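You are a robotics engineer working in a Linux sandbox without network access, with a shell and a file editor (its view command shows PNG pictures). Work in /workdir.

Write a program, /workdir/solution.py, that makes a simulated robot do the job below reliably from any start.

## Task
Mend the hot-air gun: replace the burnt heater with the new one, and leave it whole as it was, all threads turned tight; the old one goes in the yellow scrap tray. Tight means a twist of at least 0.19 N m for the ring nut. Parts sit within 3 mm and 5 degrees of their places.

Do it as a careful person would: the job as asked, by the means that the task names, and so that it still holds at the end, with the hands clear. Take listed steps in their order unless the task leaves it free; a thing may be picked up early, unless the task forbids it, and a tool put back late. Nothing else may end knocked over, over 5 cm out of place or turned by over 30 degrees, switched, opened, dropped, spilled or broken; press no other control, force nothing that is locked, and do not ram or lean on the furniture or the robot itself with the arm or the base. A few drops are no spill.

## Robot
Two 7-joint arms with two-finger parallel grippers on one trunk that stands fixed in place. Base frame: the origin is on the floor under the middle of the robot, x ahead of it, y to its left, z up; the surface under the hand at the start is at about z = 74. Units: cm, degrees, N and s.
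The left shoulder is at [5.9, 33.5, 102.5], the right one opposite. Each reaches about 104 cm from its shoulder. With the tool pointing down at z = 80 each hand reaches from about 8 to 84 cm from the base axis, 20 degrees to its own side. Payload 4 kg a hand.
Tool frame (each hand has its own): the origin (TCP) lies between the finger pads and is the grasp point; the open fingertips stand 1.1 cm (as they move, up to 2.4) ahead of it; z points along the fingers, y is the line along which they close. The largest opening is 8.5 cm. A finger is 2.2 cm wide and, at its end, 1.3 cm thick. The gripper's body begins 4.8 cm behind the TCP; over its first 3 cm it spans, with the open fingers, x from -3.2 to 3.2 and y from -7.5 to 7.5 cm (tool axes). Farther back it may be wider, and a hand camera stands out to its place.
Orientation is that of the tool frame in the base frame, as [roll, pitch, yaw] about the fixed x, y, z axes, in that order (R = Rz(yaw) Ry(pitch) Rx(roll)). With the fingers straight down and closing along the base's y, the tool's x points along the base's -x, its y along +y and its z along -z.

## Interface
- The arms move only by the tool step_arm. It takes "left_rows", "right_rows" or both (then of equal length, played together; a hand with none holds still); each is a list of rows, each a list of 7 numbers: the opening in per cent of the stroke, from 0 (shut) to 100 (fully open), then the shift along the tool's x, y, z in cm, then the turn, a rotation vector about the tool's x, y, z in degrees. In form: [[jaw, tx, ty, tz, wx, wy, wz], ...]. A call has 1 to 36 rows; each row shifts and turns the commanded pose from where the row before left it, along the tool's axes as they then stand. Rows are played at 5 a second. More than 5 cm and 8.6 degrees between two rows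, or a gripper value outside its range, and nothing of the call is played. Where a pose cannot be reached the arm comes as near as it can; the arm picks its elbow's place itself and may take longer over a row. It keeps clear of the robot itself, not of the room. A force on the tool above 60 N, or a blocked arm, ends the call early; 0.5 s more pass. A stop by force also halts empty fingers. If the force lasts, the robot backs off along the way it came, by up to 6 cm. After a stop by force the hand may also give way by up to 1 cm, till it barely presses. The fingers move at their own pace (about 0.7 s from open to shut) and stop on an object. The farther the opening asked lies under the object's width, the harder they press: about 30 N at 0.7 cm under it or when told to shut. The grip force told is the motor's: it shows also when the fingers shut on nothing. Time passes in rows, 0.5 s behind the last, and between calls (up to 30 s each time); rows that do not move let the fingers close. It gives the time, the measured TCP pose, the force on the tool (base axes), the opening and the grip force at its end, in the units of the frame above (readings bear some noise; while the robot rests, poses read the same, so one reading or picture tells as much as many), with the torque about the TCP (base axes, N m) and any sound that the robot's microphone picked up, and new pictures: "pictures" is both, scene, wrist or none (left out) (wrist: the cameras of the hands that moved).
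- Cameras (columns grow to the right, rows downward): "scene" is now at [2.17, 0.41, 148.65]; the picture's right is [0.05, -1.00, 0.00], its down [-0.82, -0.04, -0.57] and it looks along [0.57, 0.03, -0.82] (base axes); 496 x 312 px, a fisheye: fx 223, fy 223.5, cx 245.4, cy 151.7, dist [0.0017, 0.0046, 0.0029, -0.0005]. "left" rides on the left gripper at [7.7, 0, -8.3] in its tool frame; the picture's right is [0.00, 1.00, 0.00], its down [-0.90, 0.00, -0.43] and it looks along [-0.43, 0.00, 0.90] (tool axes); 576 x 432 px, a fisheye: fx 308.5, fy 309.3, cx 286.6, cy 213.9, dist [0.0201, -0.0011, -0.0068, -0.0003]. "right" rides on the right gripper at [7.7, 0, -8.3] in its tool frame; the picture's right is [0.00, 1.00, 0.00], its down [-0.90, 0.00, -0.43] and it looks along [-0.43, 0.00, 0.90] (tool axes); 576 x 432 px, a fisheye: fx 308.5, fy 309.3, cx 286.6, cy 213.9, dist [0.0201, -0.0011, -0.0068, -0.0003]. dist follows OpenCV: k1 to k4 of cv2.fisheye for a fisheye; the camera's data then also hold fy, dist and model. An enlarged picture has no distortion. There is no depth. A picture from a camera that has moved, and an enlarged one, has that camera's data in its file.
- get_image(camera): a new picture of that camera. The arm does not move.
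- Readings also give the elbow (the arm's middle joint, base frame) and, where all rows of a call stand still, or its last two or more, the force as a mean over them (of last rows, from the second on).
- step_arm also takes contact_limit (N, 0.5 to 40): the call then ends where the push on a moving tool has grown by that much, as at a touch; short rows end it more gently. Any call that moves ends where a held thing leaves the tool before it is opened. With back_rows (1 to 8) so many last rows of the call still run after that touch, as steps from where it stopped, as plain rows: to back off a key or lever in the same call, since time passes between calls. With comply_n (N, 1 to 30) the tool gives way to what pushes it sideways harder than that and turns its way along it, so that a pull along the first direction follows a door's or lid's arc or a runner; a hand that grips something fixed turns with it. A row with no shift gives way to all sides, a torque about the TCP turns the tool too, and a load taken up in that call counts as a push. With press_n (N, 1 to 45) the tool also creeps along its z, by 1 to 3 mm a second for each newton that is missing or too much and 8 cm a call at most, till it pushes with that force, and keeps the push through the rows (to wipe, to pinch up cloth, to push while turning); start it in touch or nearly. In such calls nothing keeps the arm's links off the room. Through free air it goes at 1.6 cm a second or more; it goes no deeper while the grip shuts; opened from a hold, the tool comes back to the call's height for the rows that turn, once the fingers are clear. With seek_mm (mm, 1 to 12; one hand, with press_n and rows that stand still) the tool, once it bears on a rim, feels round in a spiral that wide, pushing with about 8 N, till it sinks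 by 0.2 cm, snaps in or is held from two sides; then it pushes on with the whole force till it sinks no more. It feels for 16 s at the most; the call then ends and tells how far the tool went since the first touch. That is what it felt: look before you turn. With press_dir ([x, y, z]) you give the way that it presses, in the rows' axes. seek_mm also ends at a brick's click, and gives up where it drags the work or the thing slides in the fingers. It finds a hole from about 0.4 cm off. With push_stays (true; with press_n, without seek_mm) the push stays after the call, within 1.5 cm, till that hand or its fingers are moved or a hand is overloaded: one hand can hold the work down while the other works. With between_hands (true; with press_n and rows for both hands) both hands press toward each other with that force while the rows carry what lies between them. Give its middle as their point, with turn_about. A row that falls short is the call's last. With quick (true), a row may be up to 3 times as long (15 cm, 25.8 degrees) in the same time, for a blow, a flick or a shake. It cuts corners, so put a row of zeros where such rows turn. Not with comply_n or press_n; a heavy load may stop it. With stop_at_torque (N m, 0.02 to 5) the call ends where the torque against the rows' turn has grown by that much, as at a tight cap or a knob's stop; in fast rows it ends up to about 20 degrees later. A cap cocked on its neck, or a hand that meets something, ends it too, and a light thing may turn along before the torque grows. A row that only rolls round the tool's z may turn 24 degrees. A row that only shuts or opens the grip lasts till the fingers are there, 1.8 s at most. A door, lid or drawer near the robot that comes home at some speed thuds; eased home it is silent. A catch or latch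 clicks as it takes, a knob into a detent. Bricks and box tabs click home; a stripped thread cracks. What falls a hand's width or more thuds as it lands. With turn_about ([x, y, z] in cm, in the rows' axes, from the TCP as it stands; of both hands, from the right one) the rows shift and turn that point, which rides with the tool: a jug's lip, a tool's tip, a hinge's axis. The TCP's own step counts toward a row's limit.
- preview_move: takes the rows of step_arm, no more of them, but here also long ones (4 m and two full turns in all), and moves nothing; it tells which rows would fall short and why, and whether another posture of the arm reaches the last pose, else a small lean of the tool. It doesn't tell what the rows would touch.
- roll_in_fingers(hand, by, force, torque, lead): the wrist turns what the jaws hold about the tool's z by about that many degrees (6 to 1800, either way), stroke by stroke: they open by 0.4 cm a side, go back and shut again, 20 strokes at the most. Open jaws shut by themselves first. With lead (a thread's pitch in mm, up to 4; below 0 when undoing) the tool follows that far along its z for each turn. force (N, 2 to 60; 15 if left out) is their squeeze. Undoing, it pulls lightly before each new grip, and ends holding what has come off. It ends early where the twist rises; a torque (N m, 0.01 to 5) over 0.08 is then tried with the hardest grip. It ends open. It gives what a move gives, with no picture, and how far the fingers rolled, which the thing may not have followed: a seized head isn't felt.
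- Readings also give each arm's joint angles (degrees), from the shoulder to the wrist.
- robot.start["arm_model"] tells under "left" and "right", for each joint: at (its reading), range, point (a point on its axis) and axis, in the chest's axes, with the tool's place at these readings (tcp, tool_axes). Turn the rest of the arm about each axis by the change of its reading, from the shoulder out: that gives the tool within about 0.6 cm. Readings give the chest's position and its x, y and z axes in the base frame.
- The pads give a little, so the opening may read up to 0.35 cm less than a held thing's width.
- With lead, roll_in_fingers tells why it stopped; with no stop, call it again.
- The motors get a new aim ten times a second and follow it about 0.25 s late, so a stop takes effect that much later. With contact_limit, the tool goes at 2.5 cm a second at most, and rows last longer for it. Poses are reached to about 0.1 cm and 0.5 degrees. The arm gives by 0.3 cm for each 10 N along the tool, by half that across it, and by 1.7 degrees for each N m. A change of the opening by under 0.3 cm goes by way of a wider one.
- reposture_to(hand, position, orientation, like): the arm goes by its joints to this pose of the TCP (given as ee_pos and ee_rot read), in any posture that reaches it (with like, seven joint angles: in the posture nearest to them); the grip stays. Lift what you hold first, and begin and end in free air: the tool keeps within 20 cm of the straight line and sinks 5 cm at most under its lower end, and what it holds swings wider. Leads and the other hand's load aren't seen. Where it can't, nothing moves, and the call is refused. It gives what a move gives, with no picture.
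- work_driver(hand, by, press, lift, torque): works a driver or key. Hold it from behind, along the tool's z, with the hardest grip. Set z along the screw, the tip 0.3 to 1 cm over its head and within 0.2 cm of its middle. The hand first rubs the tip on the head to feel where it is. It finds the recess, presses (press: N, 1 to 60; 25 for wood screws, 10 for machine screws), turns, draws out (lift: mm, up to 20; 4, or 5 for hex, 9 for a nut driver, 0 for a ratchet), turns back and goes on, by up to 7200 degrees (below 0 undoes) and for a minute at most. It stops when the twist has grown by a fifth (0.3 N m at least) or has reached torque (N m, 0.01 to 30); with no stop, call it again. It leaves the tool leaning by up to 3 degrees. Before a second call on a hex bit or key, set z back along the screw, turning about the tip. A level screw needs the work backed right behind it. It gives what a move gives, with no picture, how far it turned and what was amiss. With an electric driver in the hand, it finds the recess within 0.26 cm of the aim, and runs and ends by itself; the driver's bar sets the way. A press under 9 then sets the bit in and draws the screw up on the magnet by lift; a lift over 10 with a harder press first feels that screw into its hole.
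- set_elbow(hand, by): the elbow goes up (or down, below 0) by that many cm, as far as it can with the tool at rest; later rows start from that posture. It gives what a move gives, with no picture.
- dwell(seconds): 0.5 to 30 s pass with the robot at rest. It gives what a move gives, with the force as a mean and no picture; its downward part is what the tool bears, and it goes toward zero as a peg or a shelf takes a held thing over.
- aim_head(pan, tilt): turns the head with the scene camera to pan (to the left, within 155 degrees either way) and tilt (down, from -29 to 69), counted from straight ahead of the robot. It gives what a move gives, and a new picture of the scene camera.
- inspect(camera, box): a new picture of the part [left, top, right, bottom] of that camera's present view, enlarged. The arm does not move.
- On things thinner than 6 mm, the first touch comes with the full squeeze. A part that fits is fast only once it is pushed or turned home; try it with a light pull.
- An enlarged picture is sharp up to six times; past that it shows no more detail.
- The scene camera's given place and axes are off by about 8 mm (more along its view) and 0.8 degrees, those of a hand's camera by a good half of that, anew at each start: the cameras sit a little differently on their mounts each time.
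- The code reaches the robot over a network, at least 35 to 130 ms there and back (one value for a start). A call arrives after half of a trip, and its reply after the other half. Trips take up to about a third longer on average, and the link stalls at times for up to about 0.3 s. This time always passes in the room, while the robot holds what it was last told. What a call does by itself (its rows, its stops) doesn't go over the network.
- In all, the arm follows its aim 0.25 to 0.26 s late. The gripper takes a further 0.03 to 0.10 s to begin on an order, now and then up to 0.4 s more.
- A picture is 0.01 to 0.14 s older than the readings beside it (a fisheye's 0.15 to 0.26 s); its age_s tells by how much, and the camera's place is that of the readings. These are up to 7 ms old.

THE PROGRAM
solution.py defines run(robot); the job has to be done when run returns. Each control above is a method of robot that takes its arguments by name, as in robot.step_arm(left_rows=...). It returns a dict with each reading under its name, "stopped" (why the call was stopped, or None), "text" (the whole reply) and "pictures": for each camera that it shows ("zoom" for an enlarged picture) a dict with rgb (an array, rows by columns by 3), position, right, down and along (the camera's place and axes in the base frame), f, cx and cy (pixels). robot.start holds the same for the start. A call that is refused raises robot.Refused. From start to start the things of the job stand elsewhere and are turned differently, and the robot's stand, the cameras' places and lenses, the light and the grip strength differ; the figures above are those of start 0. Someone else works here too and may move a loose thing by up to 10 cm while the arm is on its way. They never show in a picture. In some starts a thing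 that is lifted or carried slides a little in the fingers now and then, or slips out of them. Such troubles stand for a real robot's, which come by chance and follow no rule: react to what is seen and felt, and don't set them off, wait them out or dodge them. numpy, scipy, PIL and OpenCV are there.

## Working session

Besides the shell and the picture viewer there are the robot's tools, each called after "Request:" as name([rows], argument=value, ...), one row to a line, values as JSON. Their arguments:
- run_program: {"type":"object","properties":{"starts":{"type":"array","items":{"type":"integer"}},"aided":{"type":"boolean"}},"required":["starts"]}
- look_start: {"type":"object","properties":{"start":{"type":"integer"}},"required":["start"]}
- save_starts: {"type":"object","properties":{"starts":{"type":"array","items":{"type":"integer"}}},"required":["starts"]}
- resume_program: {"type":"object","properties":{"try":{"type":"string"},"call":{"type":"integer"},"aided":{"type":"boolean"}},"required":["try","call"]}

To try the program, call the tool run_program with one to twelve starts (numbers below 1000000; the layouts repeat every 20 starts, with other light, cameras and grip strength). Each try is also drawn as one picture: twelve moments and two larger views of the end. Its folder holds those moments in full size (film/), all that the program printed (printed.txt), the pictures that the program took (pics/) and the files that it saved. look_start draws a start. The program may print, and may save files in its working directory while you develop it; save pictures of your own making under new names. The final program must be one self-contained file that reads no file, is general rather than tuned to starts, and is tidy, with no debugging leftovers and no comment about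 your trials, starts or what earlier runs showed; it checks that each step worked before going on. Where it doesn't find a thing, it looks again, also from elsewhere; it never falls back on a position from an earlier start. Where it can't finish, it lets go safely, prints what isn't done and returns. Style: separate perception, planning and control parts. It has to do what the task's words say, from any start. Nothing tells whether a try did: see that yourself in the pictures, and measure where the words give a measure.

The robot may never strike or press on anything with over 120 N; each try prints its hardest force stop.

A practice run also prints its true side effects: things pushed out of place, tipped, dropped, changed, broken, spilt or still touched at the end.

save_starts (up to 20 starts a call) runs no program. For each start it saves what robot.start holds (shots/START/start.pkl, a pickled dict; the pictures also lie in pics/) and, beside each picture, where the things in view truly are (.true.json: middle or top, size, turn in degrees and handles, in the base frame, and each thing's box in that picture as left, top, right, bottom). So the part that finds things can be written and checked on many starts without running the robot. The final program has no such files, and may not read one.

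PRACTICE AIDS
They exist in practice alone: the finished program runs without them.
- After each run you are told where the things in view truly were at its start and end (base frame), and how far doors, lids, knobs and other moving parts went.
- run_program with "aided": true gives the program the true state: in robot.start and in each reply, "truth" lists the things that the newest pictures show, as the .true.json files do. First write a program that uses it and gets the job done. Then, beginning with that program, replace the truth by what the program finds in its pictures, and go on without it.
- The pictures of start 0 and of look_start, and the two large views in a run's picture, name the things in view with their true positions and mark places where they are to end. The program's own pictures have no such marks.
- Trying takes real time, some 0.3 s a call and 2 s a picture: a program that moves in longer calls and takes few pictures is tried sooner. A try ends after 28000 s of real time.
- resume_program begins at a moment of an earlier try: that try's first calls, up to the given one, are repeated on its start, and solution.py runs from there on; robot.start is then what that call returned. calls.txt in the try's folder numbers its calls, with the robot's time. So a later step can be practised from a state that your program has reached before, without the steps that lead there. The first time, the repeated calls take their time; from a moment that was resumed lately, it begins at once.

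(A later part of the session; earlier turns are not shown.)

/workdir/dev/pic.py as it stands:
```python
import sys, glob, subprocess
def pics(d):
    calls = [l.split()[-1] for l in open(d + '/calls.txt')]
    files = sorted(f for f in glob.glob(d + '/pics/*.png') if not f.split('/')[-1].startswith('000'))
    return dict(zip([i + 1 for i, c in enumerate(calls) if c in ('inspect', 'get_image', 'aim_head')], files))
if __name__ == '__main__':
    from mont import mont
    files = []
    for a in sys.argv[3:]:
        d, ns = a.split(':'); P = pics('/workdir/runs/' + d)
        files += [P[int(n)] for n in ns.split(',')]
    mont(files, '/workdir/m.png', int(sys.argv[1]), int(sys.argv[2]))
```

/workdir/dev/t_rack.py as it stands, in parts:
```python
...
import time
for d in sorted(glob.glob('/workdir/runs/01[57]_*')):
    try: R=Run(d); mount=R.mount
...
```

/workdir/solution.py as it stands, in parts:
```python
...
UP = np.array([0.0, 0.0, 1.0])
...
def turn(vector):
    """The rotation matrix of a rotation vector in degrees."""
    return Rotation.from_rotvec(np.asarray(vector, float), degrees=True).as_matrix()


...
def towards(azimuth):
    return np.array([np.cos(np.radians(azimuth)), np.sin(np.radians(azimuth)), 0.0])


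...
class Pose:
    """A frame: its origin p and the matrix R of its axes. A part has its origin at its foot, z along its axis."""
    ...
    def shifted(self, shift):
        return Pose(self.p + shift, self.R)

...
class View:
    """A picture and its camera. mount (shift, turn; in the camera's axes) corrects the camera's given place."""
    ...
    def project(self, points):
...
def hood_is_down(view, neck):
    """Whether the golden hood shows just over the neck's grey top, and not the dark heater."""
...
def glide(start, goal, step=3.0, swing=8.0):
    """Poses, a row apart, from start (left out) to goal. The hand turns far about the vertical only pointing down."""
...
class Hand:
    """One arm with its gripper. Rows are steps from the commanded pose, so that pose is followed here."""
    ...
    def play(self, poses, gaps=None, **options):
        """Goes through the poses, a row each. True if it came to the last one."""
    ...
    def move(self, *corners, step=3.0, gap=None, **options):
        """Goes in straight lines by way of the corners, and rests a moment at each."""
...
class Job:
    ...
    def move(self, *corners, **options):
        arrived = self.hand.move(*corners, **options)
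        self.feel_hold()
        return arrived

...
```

```bash
cd /workdir && for s in 17 39 40; do echo == $s; cut -c1-170 runs/020_start$s/log.txt | grep -v 'see \|fused\|held \|  tray\|preview\|^\[ ' | head -64; done
```

```text
== 17
[18 28] nut_height -0.8
[18 28] survey mount [ 0.33  0.27 -0.27 -0.06  0.28 -0.51] neck [58.29  2.56 88.63] head [ 0.28 -0.25  0.47 -0.38 -0.06  0.64] leaflet (np.float64(25.4), -167) usual 88 s
[68 206] twist -0.03
[71 211] undo_nut  [58.49  9.96 92.11] [88. 20.  0.] q [-25.  60. -33.  86. -49.  60. 130.] elbow [ 38.  49. 124.]
[76 219] take  [58.2   2.58 93.25] [88. 20.  0.] q [-18.  58. -35.  88. -54.  54. 129.] elbow [ 40.  45. 125.]
[79 221]    ribs_row 272.0366972477064
[79 221]    ribs_row 271.05420560747666
[81 223]    hood_is_down False
[83 227]    hood_is_down False
[85 231]    hood_is_down False
[87 236]    hood_is_down False
[88 239]    !step_arm row 14 contact [58.16, 2.49, 93.27] [0.3, 1.2, -0.8] 2.7
[89 240] lower 0.03
[103 276] twist -0.92
[106 282] undo_nut  [58.58 10.17 92.07] [89. 20.  0.] q [-25.  59. -32.  87. -50.  61. 130.] elbow [ 39.  48. 124.]
[114 292] take  [57.75  3.73 93.19] [88. 20.  0.] q [-19.  58. -34.  89. -54.  55. 130.] elbow [ 40.  45. 125.]
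[117 293]    ribs_row 278.30049261083747
[117 293]    ribs_row 273.5010438413361
[119 295]    hood_is_down False
[121 300]    hood_is_down False
[123 304]    hood_is_down False
[125 308]    hood_is_down False
[126 311]    !step_arm row 13 contact [57.81, 3.68, 93.21] [0.2, -0.1, -0.1] 2.63
[127 312] lower -0.03
[141 348] twist -1.11
[144 353] undo_nut  [58.54 10.24 92.12] [89. 20. -0.] q [-24.  58. -30.  87. -52.  62. 132.] elbow [ 39.  48. 125.]
[149 362] take  [57.61  4.34 93.24] [98. 20. -0.] q [-23.  55. -36. 100. -68.  44. 140.] elbow [ 37.  47. 127.]
[152 364]    ribs_row 280.3975155279503
[152 364]    ribs_row 274.34653465346537
[153 365]    !step_arm row 5 contact [57.74, 4.35, 93.26] [-0.1, 0.0, 0.7] 2.68
[154 366] lower 0.03
[168 404] twist -0.06
[171 410] undo_nut  [58.47 10.2  92.  ] [88. 20.  0.] q [-25.  60. -32.  86. -49.  62. 130.] elbow [ 39.  49. 124.]
[179 420] take  [58.33  3.86 93.14] [88. 20. -0.] q [-19.  59. -35.  87. -53.  55. 129.] elbow [ 39.  45. 124.]
[182 422]    ribs_row 271.1466992665037
[182 422]    ribs_row 270.13524590163934
[184 424]    hood_is_down False
[186 428]    hood_is_down False
[188 432]    hood_is_down False
[190 437]    hood_is_down False
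[191 440]    !step_arm row 14 contact [58.41, 3.93, 93.13] [0.0, 0.4, -0.4] 2.61
[192 441] lower -0.12
[206 476] twist -0.08
[209 482] undo_nut  [58.51 10.11 92.02] [88. 20.  0.] q [-25.  60. -33.  86. -49.  61. 130.] elbow [ 39.  49. 123.]
[214 490] take  [58.49  4.01 93.13] [88. 20.  0.] q [-20.  59. -34.  87. -53.  56. 129.] elbow [ 40.  45. 124.]
[217 492]    ribs_row 270.30555555555554
[217 492]    ribs_row 269.75653923541245
[219 494]    hood_is_down False
[221 498]    hood_is_down False
[223 502]    hood_is_down False
[225 506]    hood_is_down False
[226 510]    !step_arm row 14 contact [58.51, 4.06, 93.12] [0.2, 0.4, 0.5] 2.6
[227 510] lower -0.1
[231 514] Traceback (most recent call last):
Stopped: the barrel doesn't come off. Not done: take off the ring nut and the barrel; take off the mica hood; put the burnt heater in the scrap tray; fit the new heater; 
[234 518] end {}
== 39
[18 28] nut_height -0.77
[18 28] survey mount [-0.2  -0.1  -1.35 -0.55 -0.48 -0.1 ] neck [58.2   2.42 88.62] head [ 0.6  -0.22 -0.9  -0.06  0.2   0.99] leaflet (np.float64(20.5), 175) usual 88 sw
[68 193] twist 0.0
[71 197] undo_nut  [58.53  9.84 92.1 ] [88. 20. -0.] q [-36.  72. -60.  86. -20.  48. 109.] elbow [ 38.  57. 116.]
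[76 205] take  [58.16  2.42 93.16] [88. 20. -0.] q [-29.  71. -62.  87. -21.  40. 107.] elbow [ 40.  53. 117.]
[79 206]    ribs_row 272.58607095926413
[79 206]    ribs_row 272.31289910600253
[81 208]    hood_is_down False
[83 212]    hood_is_down False
[85 217]    hood_is_down False
[87 221]    hood_is_down False
[88 224]    !step_arm row 13 contact [58.24, 2.36, 93.16] [0.3, 0.0, 0.5] 2.66
[89 225] lower -0.07
[103 258] twist -0.02
[106 263] undo_nut  [58.24 10.05 91.93] [88. 20.  0.] q [-36.  72. -61.  86. -18.  48. 107.] elbow [ 37.  57. 116.]
[111 270] take  [58.13  2.38 93.27] [88. 20.  0.] q [-29.  71. -62.  87. -21.  41. 105.] elbow [ 40.  53. 117.]
[114 272]    ribs_row 272.8828828828829
[114 272]    ribs_row 272.66915422885575
[116 274]    hood_is_down False
[118 278]    hood_is_down False
[120 282]    hood_is_down False
[122 286]    hood_is_down True
[124 288]    hood_is_down True
[131 302]    !step_arm row 9 contact [59.64, 26.43, 78.67] [0.8, 0.3, 0.6] 2.67
[132 303] lower 0.08
[135 306] park  [59.89 33.09 80.96] [88. 20.  0.] q [-48.  86. -53.  61.  -8.  78. 116.] elbow [ 34.  65. 106.]
[140 316] take  [58.16  2.26 92.98] [88. 20.  0.] q [-29.  72. -63.  87. -19.  40. 104.] elbow [ 40.  53. 116.]
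[147 330]    !step_arm row 8 contact [68.68, -14.4, 79.28] [0.2, 0.2, 0.7] 2.19
[148 331] lower 0.02
[151 334] park  [68.83 -7.81 81.75] [88. 20.  0.] q [ -8.  88. -58.  53. -16.  49. 104.] elbow [ 48.  40. 104.]
[156 344] take  [58.22  3.13 93.07] [88. 20.  0.] q [-30.  72. -64.  87. -18.  41. 104.] elbow [ 40.  54. 116.]
[165 362]    !step_arm row 10 contact [63.83, 11.86, 77.85] [-0.2, 0.1, 0.9] 1.68
[166 363] lower 0.68
[169 367] discard  [63.89 11.91 91.92] [172. 100.  -0.] q [ 18.  58.  -4.  37.   1.  95. -12.] elbow [ 40.  23. 125.]
[176 381] take  [50.34 14.51 81.59] [98. 20.  0.] q [-51.  83. -59. 109. -17.  26. 122.] elbow [ 31.  66. 108.]
[183 390]    !step_arm row 9 contact [58.24, 2.4, 93.31] [0.7, 0.2, 0.9] 1.63
[184 391] lower 0.06
[188 394] fit True [57.25  8.87 95.87] [98. 20. -0.] q [-41.  67. -66.  99. -25.  32. 107.] elbow [ 34.  59. 119.]
[192 405] take  [ 68.71 -14.17  79.23] [88. 20.  0.] q [ -0.  91. -57.  46. -18.  47. 105.] elbow [ 48.  34. 102.]
[199 417]    !step_arm row 19 contact [58.14, 2.42, 92.95] [-0.3, 0.1, 1.3] 2.16
[200 418] lower 0.05
[204 421] fit True [58.37  8.93 95.36] [88. 20. -0.] q [-36.  68. -62.  86. -20.  49. 105.] elbow [ 37.  56. 118.]
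[208 431] take  [59.53 26.3  78.68] [88. 20.  0.] q [-46.  86. -53.  69.  -9.  67. 118.] elbow [ 35.  64. 106.]
[215 444]    !step_arm row 24 contact [58.05, 2.31, 93.32] [0.7, -0.3, 0.2] 2.69
[216 445] lower 0.06
[220 448] fit True [58.42  8.71 95.69] [88. 20.  0.] q [-35.  68. -62.  86. -20.  49. 105.] elbow [ 37.  56. 119.]
[266 590]    !step_arm row 5 the torque grew by the amount asked [58.21, 2.58, 89.27] [2.4, -1.3, 0.2] 4.11
[269 595]    !step_arm row 2 the torque grew by the amount asked [58.22, 2.34, 89.34] [1.0, 0.9, 1.1] 4.16
[271 597] twist 0.54
[274 602] do_up_nut  [58.34  9.85 92.03] [88. 20.  0.] q [-35.  70. -56.  85. -24.  50. 112.] elbow [ 38.  56. 118.]
[276 603] nut_height -0.75
The gun is mended.
== 40
[18 27] nut_height -0.84
[18 27] survey mount [ 0.09  0.1  -0.32  0.6   0.59 -0.11] neck [53.23 -2.49 88.71] head [ 0.07 -0.19 -1.22 -0.28 -0.04  0.22] leaflet (np.float64(21.4), -174) usual 88 s
[68 187] twist 0.02
[71 192] undo_nut  [53.48  5.08 92.03] [88. 20. -0.] q [ -5.  50.  -5.  99. -74.  71. 147.] elbow [ 38.  36. 130.]
[76 199] take  [53.25 -2.58 93.23] [88. 20. -0.] q [  3.  49.  -8.  98. -80.  65. 144.] elbow [ 37.  32. 130.]
[79 201]    ribs_row 269.3535483870968
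[79 201]    ribs_row 269.10986267166044
[81 203]    hood_is_down False
[83 207]    hood_is_down False
[85 211]    hood_is_down False
[87 215]    hood_is_down False
[88 218]    !step_arm row 14 contact [53.2, -2.54, 93.22] [-1.2, 0.0, 0.7] 2.67
[89 219] lower 0.01
[103 250] twist -0.02
[106 255] undo_nut  [53.5   5.03 92.08] [88. 20. -0.] q [ -5.  50.  -5.  99. -74.  72. 147.] elbow [ 38.  36. 129.]
[111 262] take  [53.18 -2.29 93.25] [88. 20. -0.] q [  3.  49.  -7.  99. -80.  66. 145.] elbow [ 38.  32. 130.]
[114 264]    ribs_row 269.7931488801054
[114 264]    ribs_row 269.5269230769231
[116 266]    hood_is_down True
[118 268]    hood_is_down True
[125 277]    !step_arm row 9 contact [54.76, 8.02, 79.54] [-0.9, -0.8, 1.2] 2.67
[126 278] lower -0.03
[129 280] park  [54.98 14.52 81.86] [88. 20. -0.] q [-14.  64.  -2.  91. -68.  76. 155.] elbow [ 43.  42. 121.]
[134 290] take  [53.17 -2.39 93.08] [88. 20. -0.] q [  2.  50.  -8.  98. -80.  65. 145.] elbow [ 38.  32. 130.]
[141 301]    !step_arm row 8 contact [62.21, 11.11, 79.36] [0.6, 0.1, 0.5] 2.18
[142 302] lower -0.1
[145 305] park  [62.45 17.57 81.73] [88. 20. -0.] q [-14.  70.  -2.  72. -64.  82. 143.] elbow [ 44.  43. 117.]
[150 314] take  [53.13 -1.53 93.1 ] [88. 20. -0.] q [  1.  49.  -9.  99. -79.  65. 145.] elbow [ 38.  33. 130.]
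[159 332]    !step_arm row 11 contact [41.78, -1.34, 77.97] [-0.4, 0.3, 0.5] 1.7
[160 333] lower 0.57
[163 337] discard  [41.84 -1.37 91.93] [141. 100.   0.] q [ 60.  41.  30.  76. -19.  78.  10.] elbow [ 21.   9. 134.]
[170 350] take  [45.03  9.63 81.45] [88. 20. -0.] q [-17.  62. -12. 112. -72.  62. 170.] elbow [ 41.  44. 122.]
[177 359]    !step_arm row 10 contact [53.09, -2.3, 92.95] [0.4, -1.0, 1.0] 1.64
[178 360] lower -0.03
[182 363] fit True [53.47  4.26 95.37] [88. 20. -0.] q [-10.  47. -14.  98. -70.  67. 141.] elbow [ 36.  38. 131.]
[186 372] take  [62.04 11.02 79.31] [88. 20. -0.] q [-12.  72.  -9.  74. -64.  73. 144.] elbow [ 45.  42. 116.]
[193 385]    !step_arm row 20 contact [53.08, -2.48, 92.96] [0.4, 1.3, 1.4] 2.14
[194 386] lower -0.06
[198 388] fit True [53.32  4.13 95.35] [88. 20. -0.] q [ -9.  47. -14.  99. -70.  67. 142.] elbow [ 36.  38. 131.]
[202 398] take  [54.62  7.95 79.72] [88. 20.  0.] q [-12.  67. -11.  92. -69.  66. 156.] elbow [ 44.  42. 119.]
[209 409]    !step_arm row 17 contact [53.01, -2.58, 95.56] [0.4, 0.6, -0.2] 2.68
[210 410] lower 2.09
[211 412]    !step_arm row 8 contact [53.05, -2.57, 93.44] [0.3, -0.1, 0.9] 2.68
[212 413] lower -0.03
[216 416] fit True [53.17  4.01 95.9 ] [88. 20. -0.] q [ -9.  46. -14.  99. -70.  66. 141.] elbow [ 36.  38. 132.]
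[262 549]    !step_arm row 6 the torque grew by the amount asked [53.13, -2.53, 89.29] [0.9, 0.1, 0.0] 4.2
[265 556]    !step_arm row 2 the torque grew by the amount asked [53.17, -2.46, 89.54] [0.1, 0.7, 1.2] 4.17
[267 558] twist 0.54
[270 562] do_up_nut  [53.21  5.08 91.9 ] [88. 20. -0.] q [ -2.  50.  -0.  99. -76.  74. 148.] elbow [ 38.  35. 129.]
[272 563] nut_height -0.89
The gun is mended.
```

```bash
cd /workdir/dev && cat > crop.py <<'EOF'
import sys; from pic import pics; import cv2, numpy as np
ims=[]
for a in sys.argv[3:]:
    d, ns = a.split(':'); P = pics('/workdir/runs/' + d)
    for n in ns.split(','):
        im=cv2.imread(P[int(n)]); h,w=im.shape[:2]; im=cv2.resize(im[h//5:h*3//4, w*9//40:w*31//40],(int(sys.argv[2]),)*2); cv2.putText(im,f'{d[9:]}:{n}',(3,16),0,0.55,(0,255,0),1); ims.append(im)
c=int(sys.argv[1]); ims+=[ims[0]*0]*(-len(ims)%c)
cv2.imwrite('/workdir/m.png',np.vstack([np.hstack(ims[i:i+c]) for i in range(0,len(ims),c)]))
EOF
grep -h hood_is ../runs/020_*/log.txt | awk '{print $NF}' | tr '\n' ' '; python3 crop.py 6 300 020_start17:81,83,87,119,184,225 020_start39:81,87,116,120,122,124 020_start40:81,87,116,118 020_start43:81,83
```

```text
False False False False False False False False False False False False False False False False False True True True True True True True True True True False False False False False False False True True False False False False True True True True True True True True True True 
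```

View /workdir/m.png

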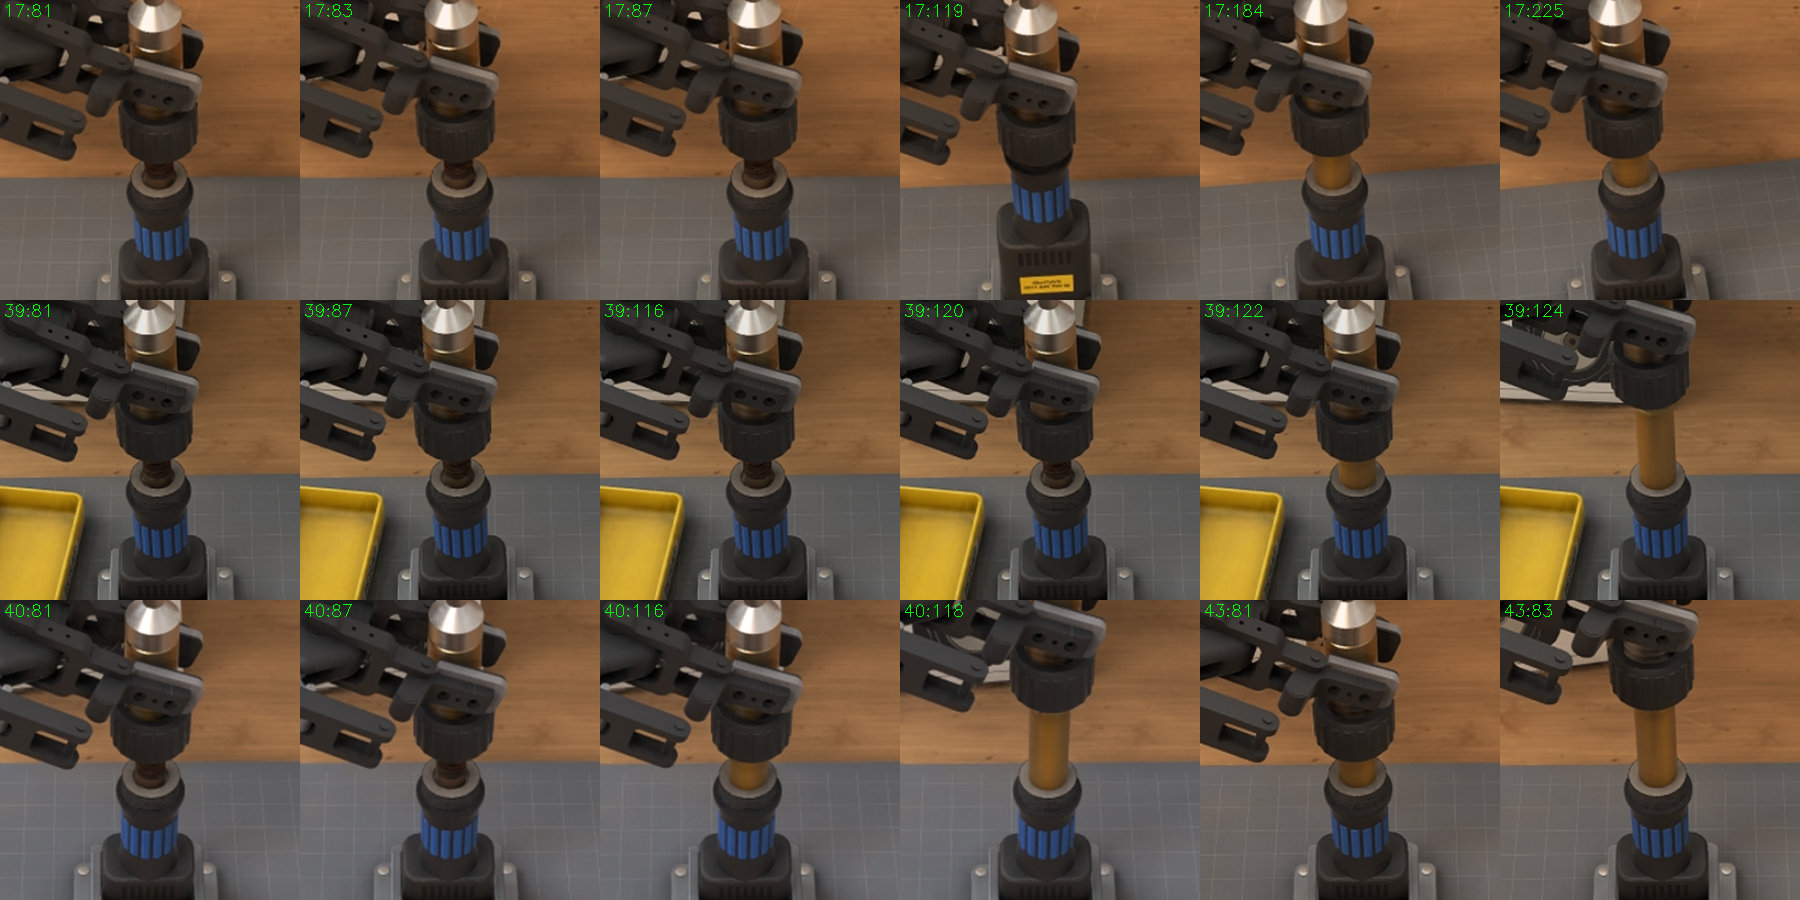

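```bash
cd /workdir && cat > dev/exp_hood.py <<'EOF'

def run(robot):
    np.set_printoptions(precision=2, suppress=True, linewidth=200)
    hand = Hand(robot, 'left'); hand.gap = 1.9
    scene = robot.get_image(camera='scene')['pictures']['scene']
    neck = np.array([58.3, 2.5, 88.6])
    u, v = View(scene).project(neck + 3 * UP)
    def shot(tag):
        r = robot.inspect(camera='scene', box=[int(u - 30), int(v - 30), int(u + 30), int(v + 30)])
        T = {t['name']: t for t in r.get('truth', [])}
        print(tag, hand.pose.p, hand.opening, [(k[:5], T[k]['centre'], T[k]['tilt'], T[k]['yaw']) for k in ('mica hood', 'steel barrel', 'burnt heater') if k in T])
    top = hand.aim
    def about(vec, h=0): 
        c = top.p + h * UP; R = turn(vec); return Pose(c + R @ (top.p - c), R @ top.R)
    shot('start')
    for a in (8, -8, 20, -20):
        hand.play(glide(hand.aim, about([0, 0, a])) + [about([0, 0, a])]); shot(f'spin {a}')
    hand.move(top)
    for vec in ([2, 0, 0], [-2, 0, 0], [0, 2, 0], [0, -2, 0]):
        hand.play([about(vec, -3)] * 2); shot(f'tilt {vec}')
EOF
cat src/*.py dev/exp_hood.py > solution.py; sed -n 79,82p runs/020_start17/calls.txt
```

```text
79 221.0 s inspect
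80 222.9 s step_arm
81 223.0 s inspect
82 227.1 s step_arm
```

Request:
resume_program(try="020_start17", call=80, aided=true)

```text
start 17: the program ran to its end; ended at 233 s after 19 calls; force stops 0; side effects: wj barrel is still touched; picture: runs/021_start17/film.png
truly, at the start (base frame, cm): new heater middle [50.3, 14.5, 79.2], turned -90.0 degrees; steel barrel middle [58.3, 2.5, 92.4], turned -90.0 degrees; air nozzle middle [58.3, 2.5, 97.0], turned -90.0 degrees; ring nut middle [58.3, 2.5, 89.0], turned -90.0 degrees; scrap yellow top [45.8, 6.8, 75.3], turned -14.0 degrees; yellow scrap tray middle [45.8, 6.8, 76.1], turned -14.0 degrees; hot-air gun handle middle [58.3, 2.5, 82.0], turned -90.0 degrees
truly, at the end (base frame, cm): new heater middle [50.3, 14.5, 79.2], turned -90.0 degrees; mica hood middle [58.3, 2.3, 91.7], turned -85.0 degrees; steel barrel middle [58.1, 2.2, 96.8], turned -88.0 degrees; heat shield ring middle [58.2, 2.2, 93.7], turned -76.0 degrees; air nozzle middle [58.0, 2.2, 101.4], turned -88.0 degrees; ring nut middle [58.2, 2.3, 93.3], turned 30.0 degrees; scrap yellow top [45.8, 6.8, 75.3], turned -14.0 degrees; hot-air gun handle middle [58.3, 2.4, 82.0], turned -89.0 degrees; hot-air gun board middle [57.3, 2.5, 76.5], turned -90.0 degrees; yellow scrap tray middle [45.8, 6.8, 76.1], turned -14.0 degrees; hot-air gun leaflet middle [87.9, 29.0, 87.3], turned -77.0 degrees
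start [58.23  2.32 97.59] 2.67 [('mica ', [58.3, 2.4, 91.7], 1, -87.0), ('steel', [58.2, 2.3, 96.8], 0, -88.0)]
spin 8 [58.2   2.45 97.53] 2.67 [('mica ', [58.3, 2.4, 91.7], 0, -86.0), ('steel', [58.2, 2.4, 96.8], 0, -81.0)]
spin -8 [58.29  2.4  97.67] 2.67 [('mica ', [58.3, 2.4, 91.7], 0, -86.0), ('steel', [58.3, 2.4, 96.9], 0, -97.0)]
spin 20 [58.25  2.35 97.65] 2.67 [('mica ', [58.3, 2.4, 91.7], 0, -83.0), ('steel', [58.3, 2.3, 96.8], 0, -69.0)]
spin -20 [58.29  2.39 97.54] 2.67 [('mica ', [58.3, 2.4, 91.7], 0, -85.0), ('steel', [58.3, 2.4, 96.8], 0, -108.0)]
tilt [2, 0, 0] [58.26  2.35 97.7 ] 2.67 [('mica ', [58.3, 2.4, 91.7], 0, -84.0), ('steel', [58.3, 2.3, 96.9], 2, -88.0)]
tilt [-2, 0, 0] [58.25  2.51 97.71] 2.67 [('mica ', [58.3, 2.4, 91.7], 0, -84.0), ('steel', [58.3, 2.4, 96.9], 2, -89.0)]
tilt [0, 2, 0] [58.34  2.37 97.71] 2.67 [('mica ', [58.3, 2.4, 91.7], 0, -85.0), ('steel', [58.3, 2.3, 96.9], 2, -88.0)]
tilt [0, -2, 0] [58.1   2.3  97.57] 2.67 [('mica ', [58.3, 2.3, 91.7], 1, -85.0), ('steel', [58.1, 2.2, 96.8], 2, -88.0)]
```

```bash
cd /workdir && cat > dev/exp_hood.py <<'EOF'

def run(robot):
    np.set_printoptions(precision=2, suppress=True, linewidth=200)
    hand = Hand(robot, 'left'); hand.gap = 1.9
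    scene = robot.get_image(camera='scene')['pictures']['scene']
    neck = np.array([58.3, 2.5, 88.6])
    u, v = View(scene).project(neck + 3 * UP)
    mount = np.array([0.28, -0.25, 0.47, -0.38, -0.06, 0.64])
    def shot():
        r = robot.inspect(camera='scene', box=[int(u - 30), int(v - 30), int(u + 30), int(v + 30)])
        T = {t['name']: t for t in r.get('truth', [])}
        down = hood_is_down(View(r['pictures']['zoom'], mount), neck)
        return down, f"{down} b{T['steel barrel']['centre'][:2]} {T['steel barrel']['tilt']} " + (f"h{T['mica hood']['centre']}" if 'mica hood' in T else '')
    top = Pose([58.33, 2.55, 97.65], hand.aim.R)
    def about(vec, h=0):
        c = top.p + h * UP; R = turn(vec); return Pose(c + R @ (top.p - c), R @ top.R)
    for k in range(12):
        off = (0.2 if k < 4 else 0.35 if k < 8 else 0.5) * towards(90 * k + 45 * (k > 7))
        hand.move(top.shifted(-2.8 * UP), step=0.8)
        hand.move(top.shifted(off - 2.8 * UP), top.shifted(off), step=0.8)
        down, text = shot(); line = f'{off[:2]} {text}'
        tricks = [('centre', [top] * 2), ('spin', glide(top, about([0, 0, 15])) + glide(about([0, 0, 15]), about([0, 0, -15])) + glide(about([0, 0, -15]), top)),
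                  ('tilt', [about(2 * towards(a), -3) for a in range(0, 720, 45)] + [top])]
        for name, poses in tricks:
            if down: break
            hand.play(poses); down, text = shot(); line += f' | {name} {text}'
        print(line)
EOF
cat src/*.py dev/exp_hood.py > solution.py
```

```text
(no output)
```

Request:
resume_program(try="020_start17", call=80, aided=true)

```text
start 17: the program ran to its end; ended at 288 s after 61 calls; force stops 0; side effects: wj barrel is still touched; picture: runs/022_start17/film.png
truly, at the start (base frame, cm): new heater middle [50.3, 14.5, 79.2], turned -90.0 degrees; steel barrel middle [58.3, 2.5, 92.4], turned -90.0 degrees; air nozzle middle [58.3, 2.5, 97.0], turned -90.0 degrees; ring nut middle [58.3, 2.5, 89.0], turned -90.0 degrees; scrap yellow top [45.8, 6.8, 75.3], turned -14.0 degrees; yellow scrap tray middle [45.8, 6.8, 76.1], turned -14.0 degrees; hot-air gun handle middle [58.3, 2.5, 82.0], turned -90.0 degrees
truly, at the end (base frame, cm): new heater middle [50.3, 14.5, 79.2], turned -90.0 degrees; mica hood middle [58.4, 2.5, 91.7], turned -89.0 degrees; steel barrel middle [58.3, 2.4, 96.9], turned -89.0 degrees; air nozzle middle [58.3, 2.4, 101.4], turned -89.0 degrees; ring nut middle [58.4, 2.5, 93.4], turned 30.0 degrees; scrap yellow top [45.8, 6.8, 75.3], turned -14.0 degrees; hot-air gun handle middle [58.3, 2.5, 82.0], turned -90.0 degrees; hot-air gun board middle [57.3, 2.5, 76.5], turned -90.0 degrees; yellow scrap tray middle [45.8, 6.8, 76.1], turned -14.0 degrees; hot-air gun leaflet middle [87.9, 29.0, 87.3], turned -77.0 degrees
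[0.2 0. ] False b[58.6, 2.6] 0 h[58.5, 2.6, 93.3] | centre False b[58.3, 2.6] 0 h[58.2, 2.5, 93.3] | spin True b[58.4, 2.6] 0 h[58.4, 2.5, 91.7]
[0.  0.2] True b[58.3, 2.8] 0 h[58.3, 2.7, 91.7]
[-0.2  0. ] True b[58.1, 2.5] 0 h[58.2, 2.5, 91.7]
[-0.  -0.2] True b[58.4, 2.2] 0 h[58.3, 2.3, 91.7]
[ 0.35 -0.  ] False b[58.7, 2.5] 0  | centre False b[58.3, 2.5] 0  | spin True b[58.5, 2.5] 0 h[58.4, 2.5, 91.7]
[0.   0.35] True b[58.3, 2.8] 0 h[58.3, 2.7, 91.7]
[-0.35  0.  ] False b[58.0, 2.5] 0  | centre False b[58.3, 2.5] 0  | spin True b[58.4, 2.5] 0 h[58.3, 2.4, 91.7]
[-0.   -0.35] True b[58.3, 2.2] 0 h[58.3, 2.3, 91.7]
[0.35 0.35] False b[58.7, 2.8] 0  | centre True b[58.4, 2.5] 0 h[58.3, 2.5, 91.7]
[-0.35  0.35] False b[57.9, 2.9] 0  | centre True b[58.3, 2.6] 0 h[58.3, 2.4, 91.7]
[-0.35 -0.35] False b[58.1, 2.1] 0 h[58.1, 2.1, 93.6] | centre True b[58.4, 2.6] 0 h[58.3, 2.5, 91.7]
[ 0.35 -0.35] False b[58.6, 2.1] 0  | centre False b[58.3, 2.5] 0  | spin False b[58.4, 2.5] 0  | tilt True b[58.3, 2.4] 0 h[58.4, 2.5, 91.7]
```

```bash
cd /workdir && cat > dev/exp_hood.py <<'EOF'

def run(robot):
    np.set_printoptions(precision=2, suppress=True, linewidth=200)
    hand = Hand(robot, 'left'); hand.gap = 1.9
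    scene = robot.get_image(camera='scene')['pictures']['scene']
    neck = np.array([58.3, 2.5, 88.6])
    u, v = View(scene).project(neck + 3 * UP)
    mount = np.array([0.28, -0.25, 0.47, -0.38, -0.06, 0.64])
    def shot():
        r = robot.inspect(camera='scene', box=[int(u - 30), int(v - 30), int(u + 30), int(v + 30)])
        return hood_is_down(View(r['pictures']['zoom'], mount), neck)
    top = Pose([58.33, 2.55, 97.65], hand.aim.R)
    def about(vec, h=0, base=top):
        c = base.p + h * UP; R = turn(vec); return Pose(c + R @ (base.p - c), R @ base.R)
    rng = np.random.default_rng(1)
    spin = lambda n: [about([0, 0, 7.5 * a]) for a in [*range(1, n), *range(n, -n, -1), *range(-n, 1)]]
    tilt = lambda d: [about(d * towards(a), -3) for a in range(0, 720, 45)] + [top]
    lines = []
    for k in range(44):
        off = rng.uniform(0.25, 0.5) * towards(rng.uniform(0, 360)); twist = k % 2
        hand.move(top.shifted(-2.8 * UP), top.shifted(off - 2.8 * UP), step=0.8)
        angles = [1, 2, 1, 0, -1, -2, -1, 0] if twist else [0] * 4
        hand.play([about([0, 0, 7.5 * a], base=top.shifted(off - 2.8 * UP * (1 - (i + 1) / len(angles)))) for i, a in enumerate(angles)] + [top.shifted(off)])
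        down = shot(); line = 'T' if twist else 'P'
        for name, poses in [('s', spin(2)), ('t', tilt(2)), ('S', spin(3)), ('u', tilt(3))] * 3:
            if down: break
            hand.play(poses); down = shot(); line += name
        lines.append(line + ('' if down else '!'))
    print(' '.join(lines))
EOF
cat src/*.py dev/exp_hood.py > solution.py
```

```text
(no output)
```

Request:
resume_program(try="020_start17", call=80, aided=true)

```text
start 17: the program ran to its end; ended at 554 s after 227 calls; force stops 0; side effects: wj barrel is still touched; picture: runs/023_start17/film.png
truly, at the start (base frame, cm): new heater middle [50.3, 14.5, 79.2], turned -90.0 degrees; steel barrel middle [58.3, 2.5, 92.4], turned -90.0 degrees; air nozzle middle [58.3, 2.5, 97.0], turned -90.0 degrees; ring nut middle [58.3, 2.5, 89.0], turned -90.0 degrees; scrap yellow top [45.8, 6.8, 75.3], turned -14.0 degrees; yellow scrap tray middle [45.8, 6.8, 76.1], turned -14.0 degrees; hot-air gun handle middle [58.3, 2.5, 82.0], turned -90.0 degrees
truly, at the end (base frame, cm): new heater middle [50.3, 14.5, 79.2], turned -90.0 degrees; mica hood middle [58.3, 2.2, 91.8], turned -88.0 degrees; steel barrel middle [58.3, 2.2, 97.2], turned -88.0 degrees; air nozzle middle [58.3, 2.3, 101.8], turned -88.0 degrees; ring nut middle [58.3, 2.2, 93.7], turned 32.0 degrees; scrap yellow top [45.8, 6.8, 75.3], turned -14.0 degrees; hot-air gun handle middle [58.3, 2.5, 82.0], turned -90.0 degrees; hot-air gun board middle [57.3, 2.5, 76.5], turned -90.0 degrees; yellow scrap tray middle [45.8, 6.8, 76.1], turned -14.0 degrees; hot-air gun leaflet middle [87.9, 29.0, 87.3], turned -77.0 degrees
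P T Ps T Ps T P T P T P Tst P T P Ts Pst TstSu Ps T Pst T Ps Ts Ps Tst PstSu Ts Ps Ts Pst Ts P Ts Pst Tst Pst Tst PstSu Ts P T Pst Tst
```

```bash
cd /workdir && ls runs/020_start17/film; sed -n '86,108p' runs/020_start17/calls.txt | tr '\n' ';'; grep -n "see \|fused" runs/020_start17/log.txt | sed -n '9,22p' | cut -c1-150; cd dev; python3 pic.py 3 520 020_start17:92,93,108,109,112,146
```

```text
00_0s.png
01_24s.png
02_56s.png
03_84s.png
04_112s.png
05_144s.png
06_183s.png
07_231s.png
08_290s.png
09_365s.png
10_455s.png
11_528s.png
86 235.5 s step_arm;87 235.6 s inspect;88 239.1 s step_arm;89 239.9 s step_arm;90 241.1 s step_arm;91 243.1 s step_arm;92 243.2 s inspect;93 243.8 s inspect;94 245.5 s step_arm;95 249.5 s step_arm;96 252.7 s step_arm;97 255.0 s step_arm;98 259.7 s step_arm;99 262.0 s step_arm;100 266.2 s step_arm;101 268.8 s step_arm;102 273.7 s step_arm;103 276.1 s step_arm;104 277.9 s step_arm;105 279.6 s step_arm;106 281.6 s step_arm;107 282.9 s step_arm;108 283.0 s inspect;24:[92 243]   see steel barrel at [58.18  2.35 88.69] lean 0.7 q 0.95 off [ 0.03 -0.04  0.03]
25:[93 243]     fused steel barrel at [58.19  2.45 88.67] lean 0.4 q2 0.73 by [ 0.    0.09 -0.02]
28:[108 283]   see steel barrel at [57.84  3.51 88.62] lean 0.7 q 0.93 off [-0.35  1.06 -0.05]
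29:[109 283]     fused steel barrel at [57.84  3.59 88.64] lean 0.4 q2 0.73 by [0.   0.09 0.01]
30:[111 285]   see steel barrel at [57.77  3.48 88.61] lean 0.8 q 0.96 off [-0.07 -0.12 -0.03]
31:[112 285]     fused steel barrel at [57.78  3.58 88.65] lean 0.5 q2 0.75 by [0.01 0.1  0.04]
41:[130 315]   see steel barrel at [57.73  3.43 88.63] lean 0.7 q 0.97 off [-0.1  -0.1  -0.04]
42:[131 315]     fused steel barrel at [57.74  3.6  88.69] lean 0.3 q2 0.78 by [0.01 0.16 0.06]
45:[146 356]   see steel barrel at [57.64  4.24 88.6 ] lean 0.7 q 0.95 off [-0.1   0.64 -0.09]
46:[147 356]     fused steel barrel at [57.64  4.32 88.63] lean 0.4 q2 0.76 by [-0.    0.08  0.03]
52:[157 369]   see steel barrel at [57.69  4.24 88.6 ] lean 0.7 q 0.96 off [-0.06 -0.08 -0.05]
53:[158 369]     fused steel barrel at [57.69  4.32 88.62] lean 0.4 q2 0.80 by [-0.    0.07  0.02]
56:[173 412]   see steel barrel at [58.4   3.84 88.59] lean 0.7 q 0.94 off [ 0.71 -0.48 -0.04]
57:[174 412]     fused steel barrel at [58.39  3.92 88.62] lean 0.4 q2 0.78 by [-0.01  0.09  0.03]
```

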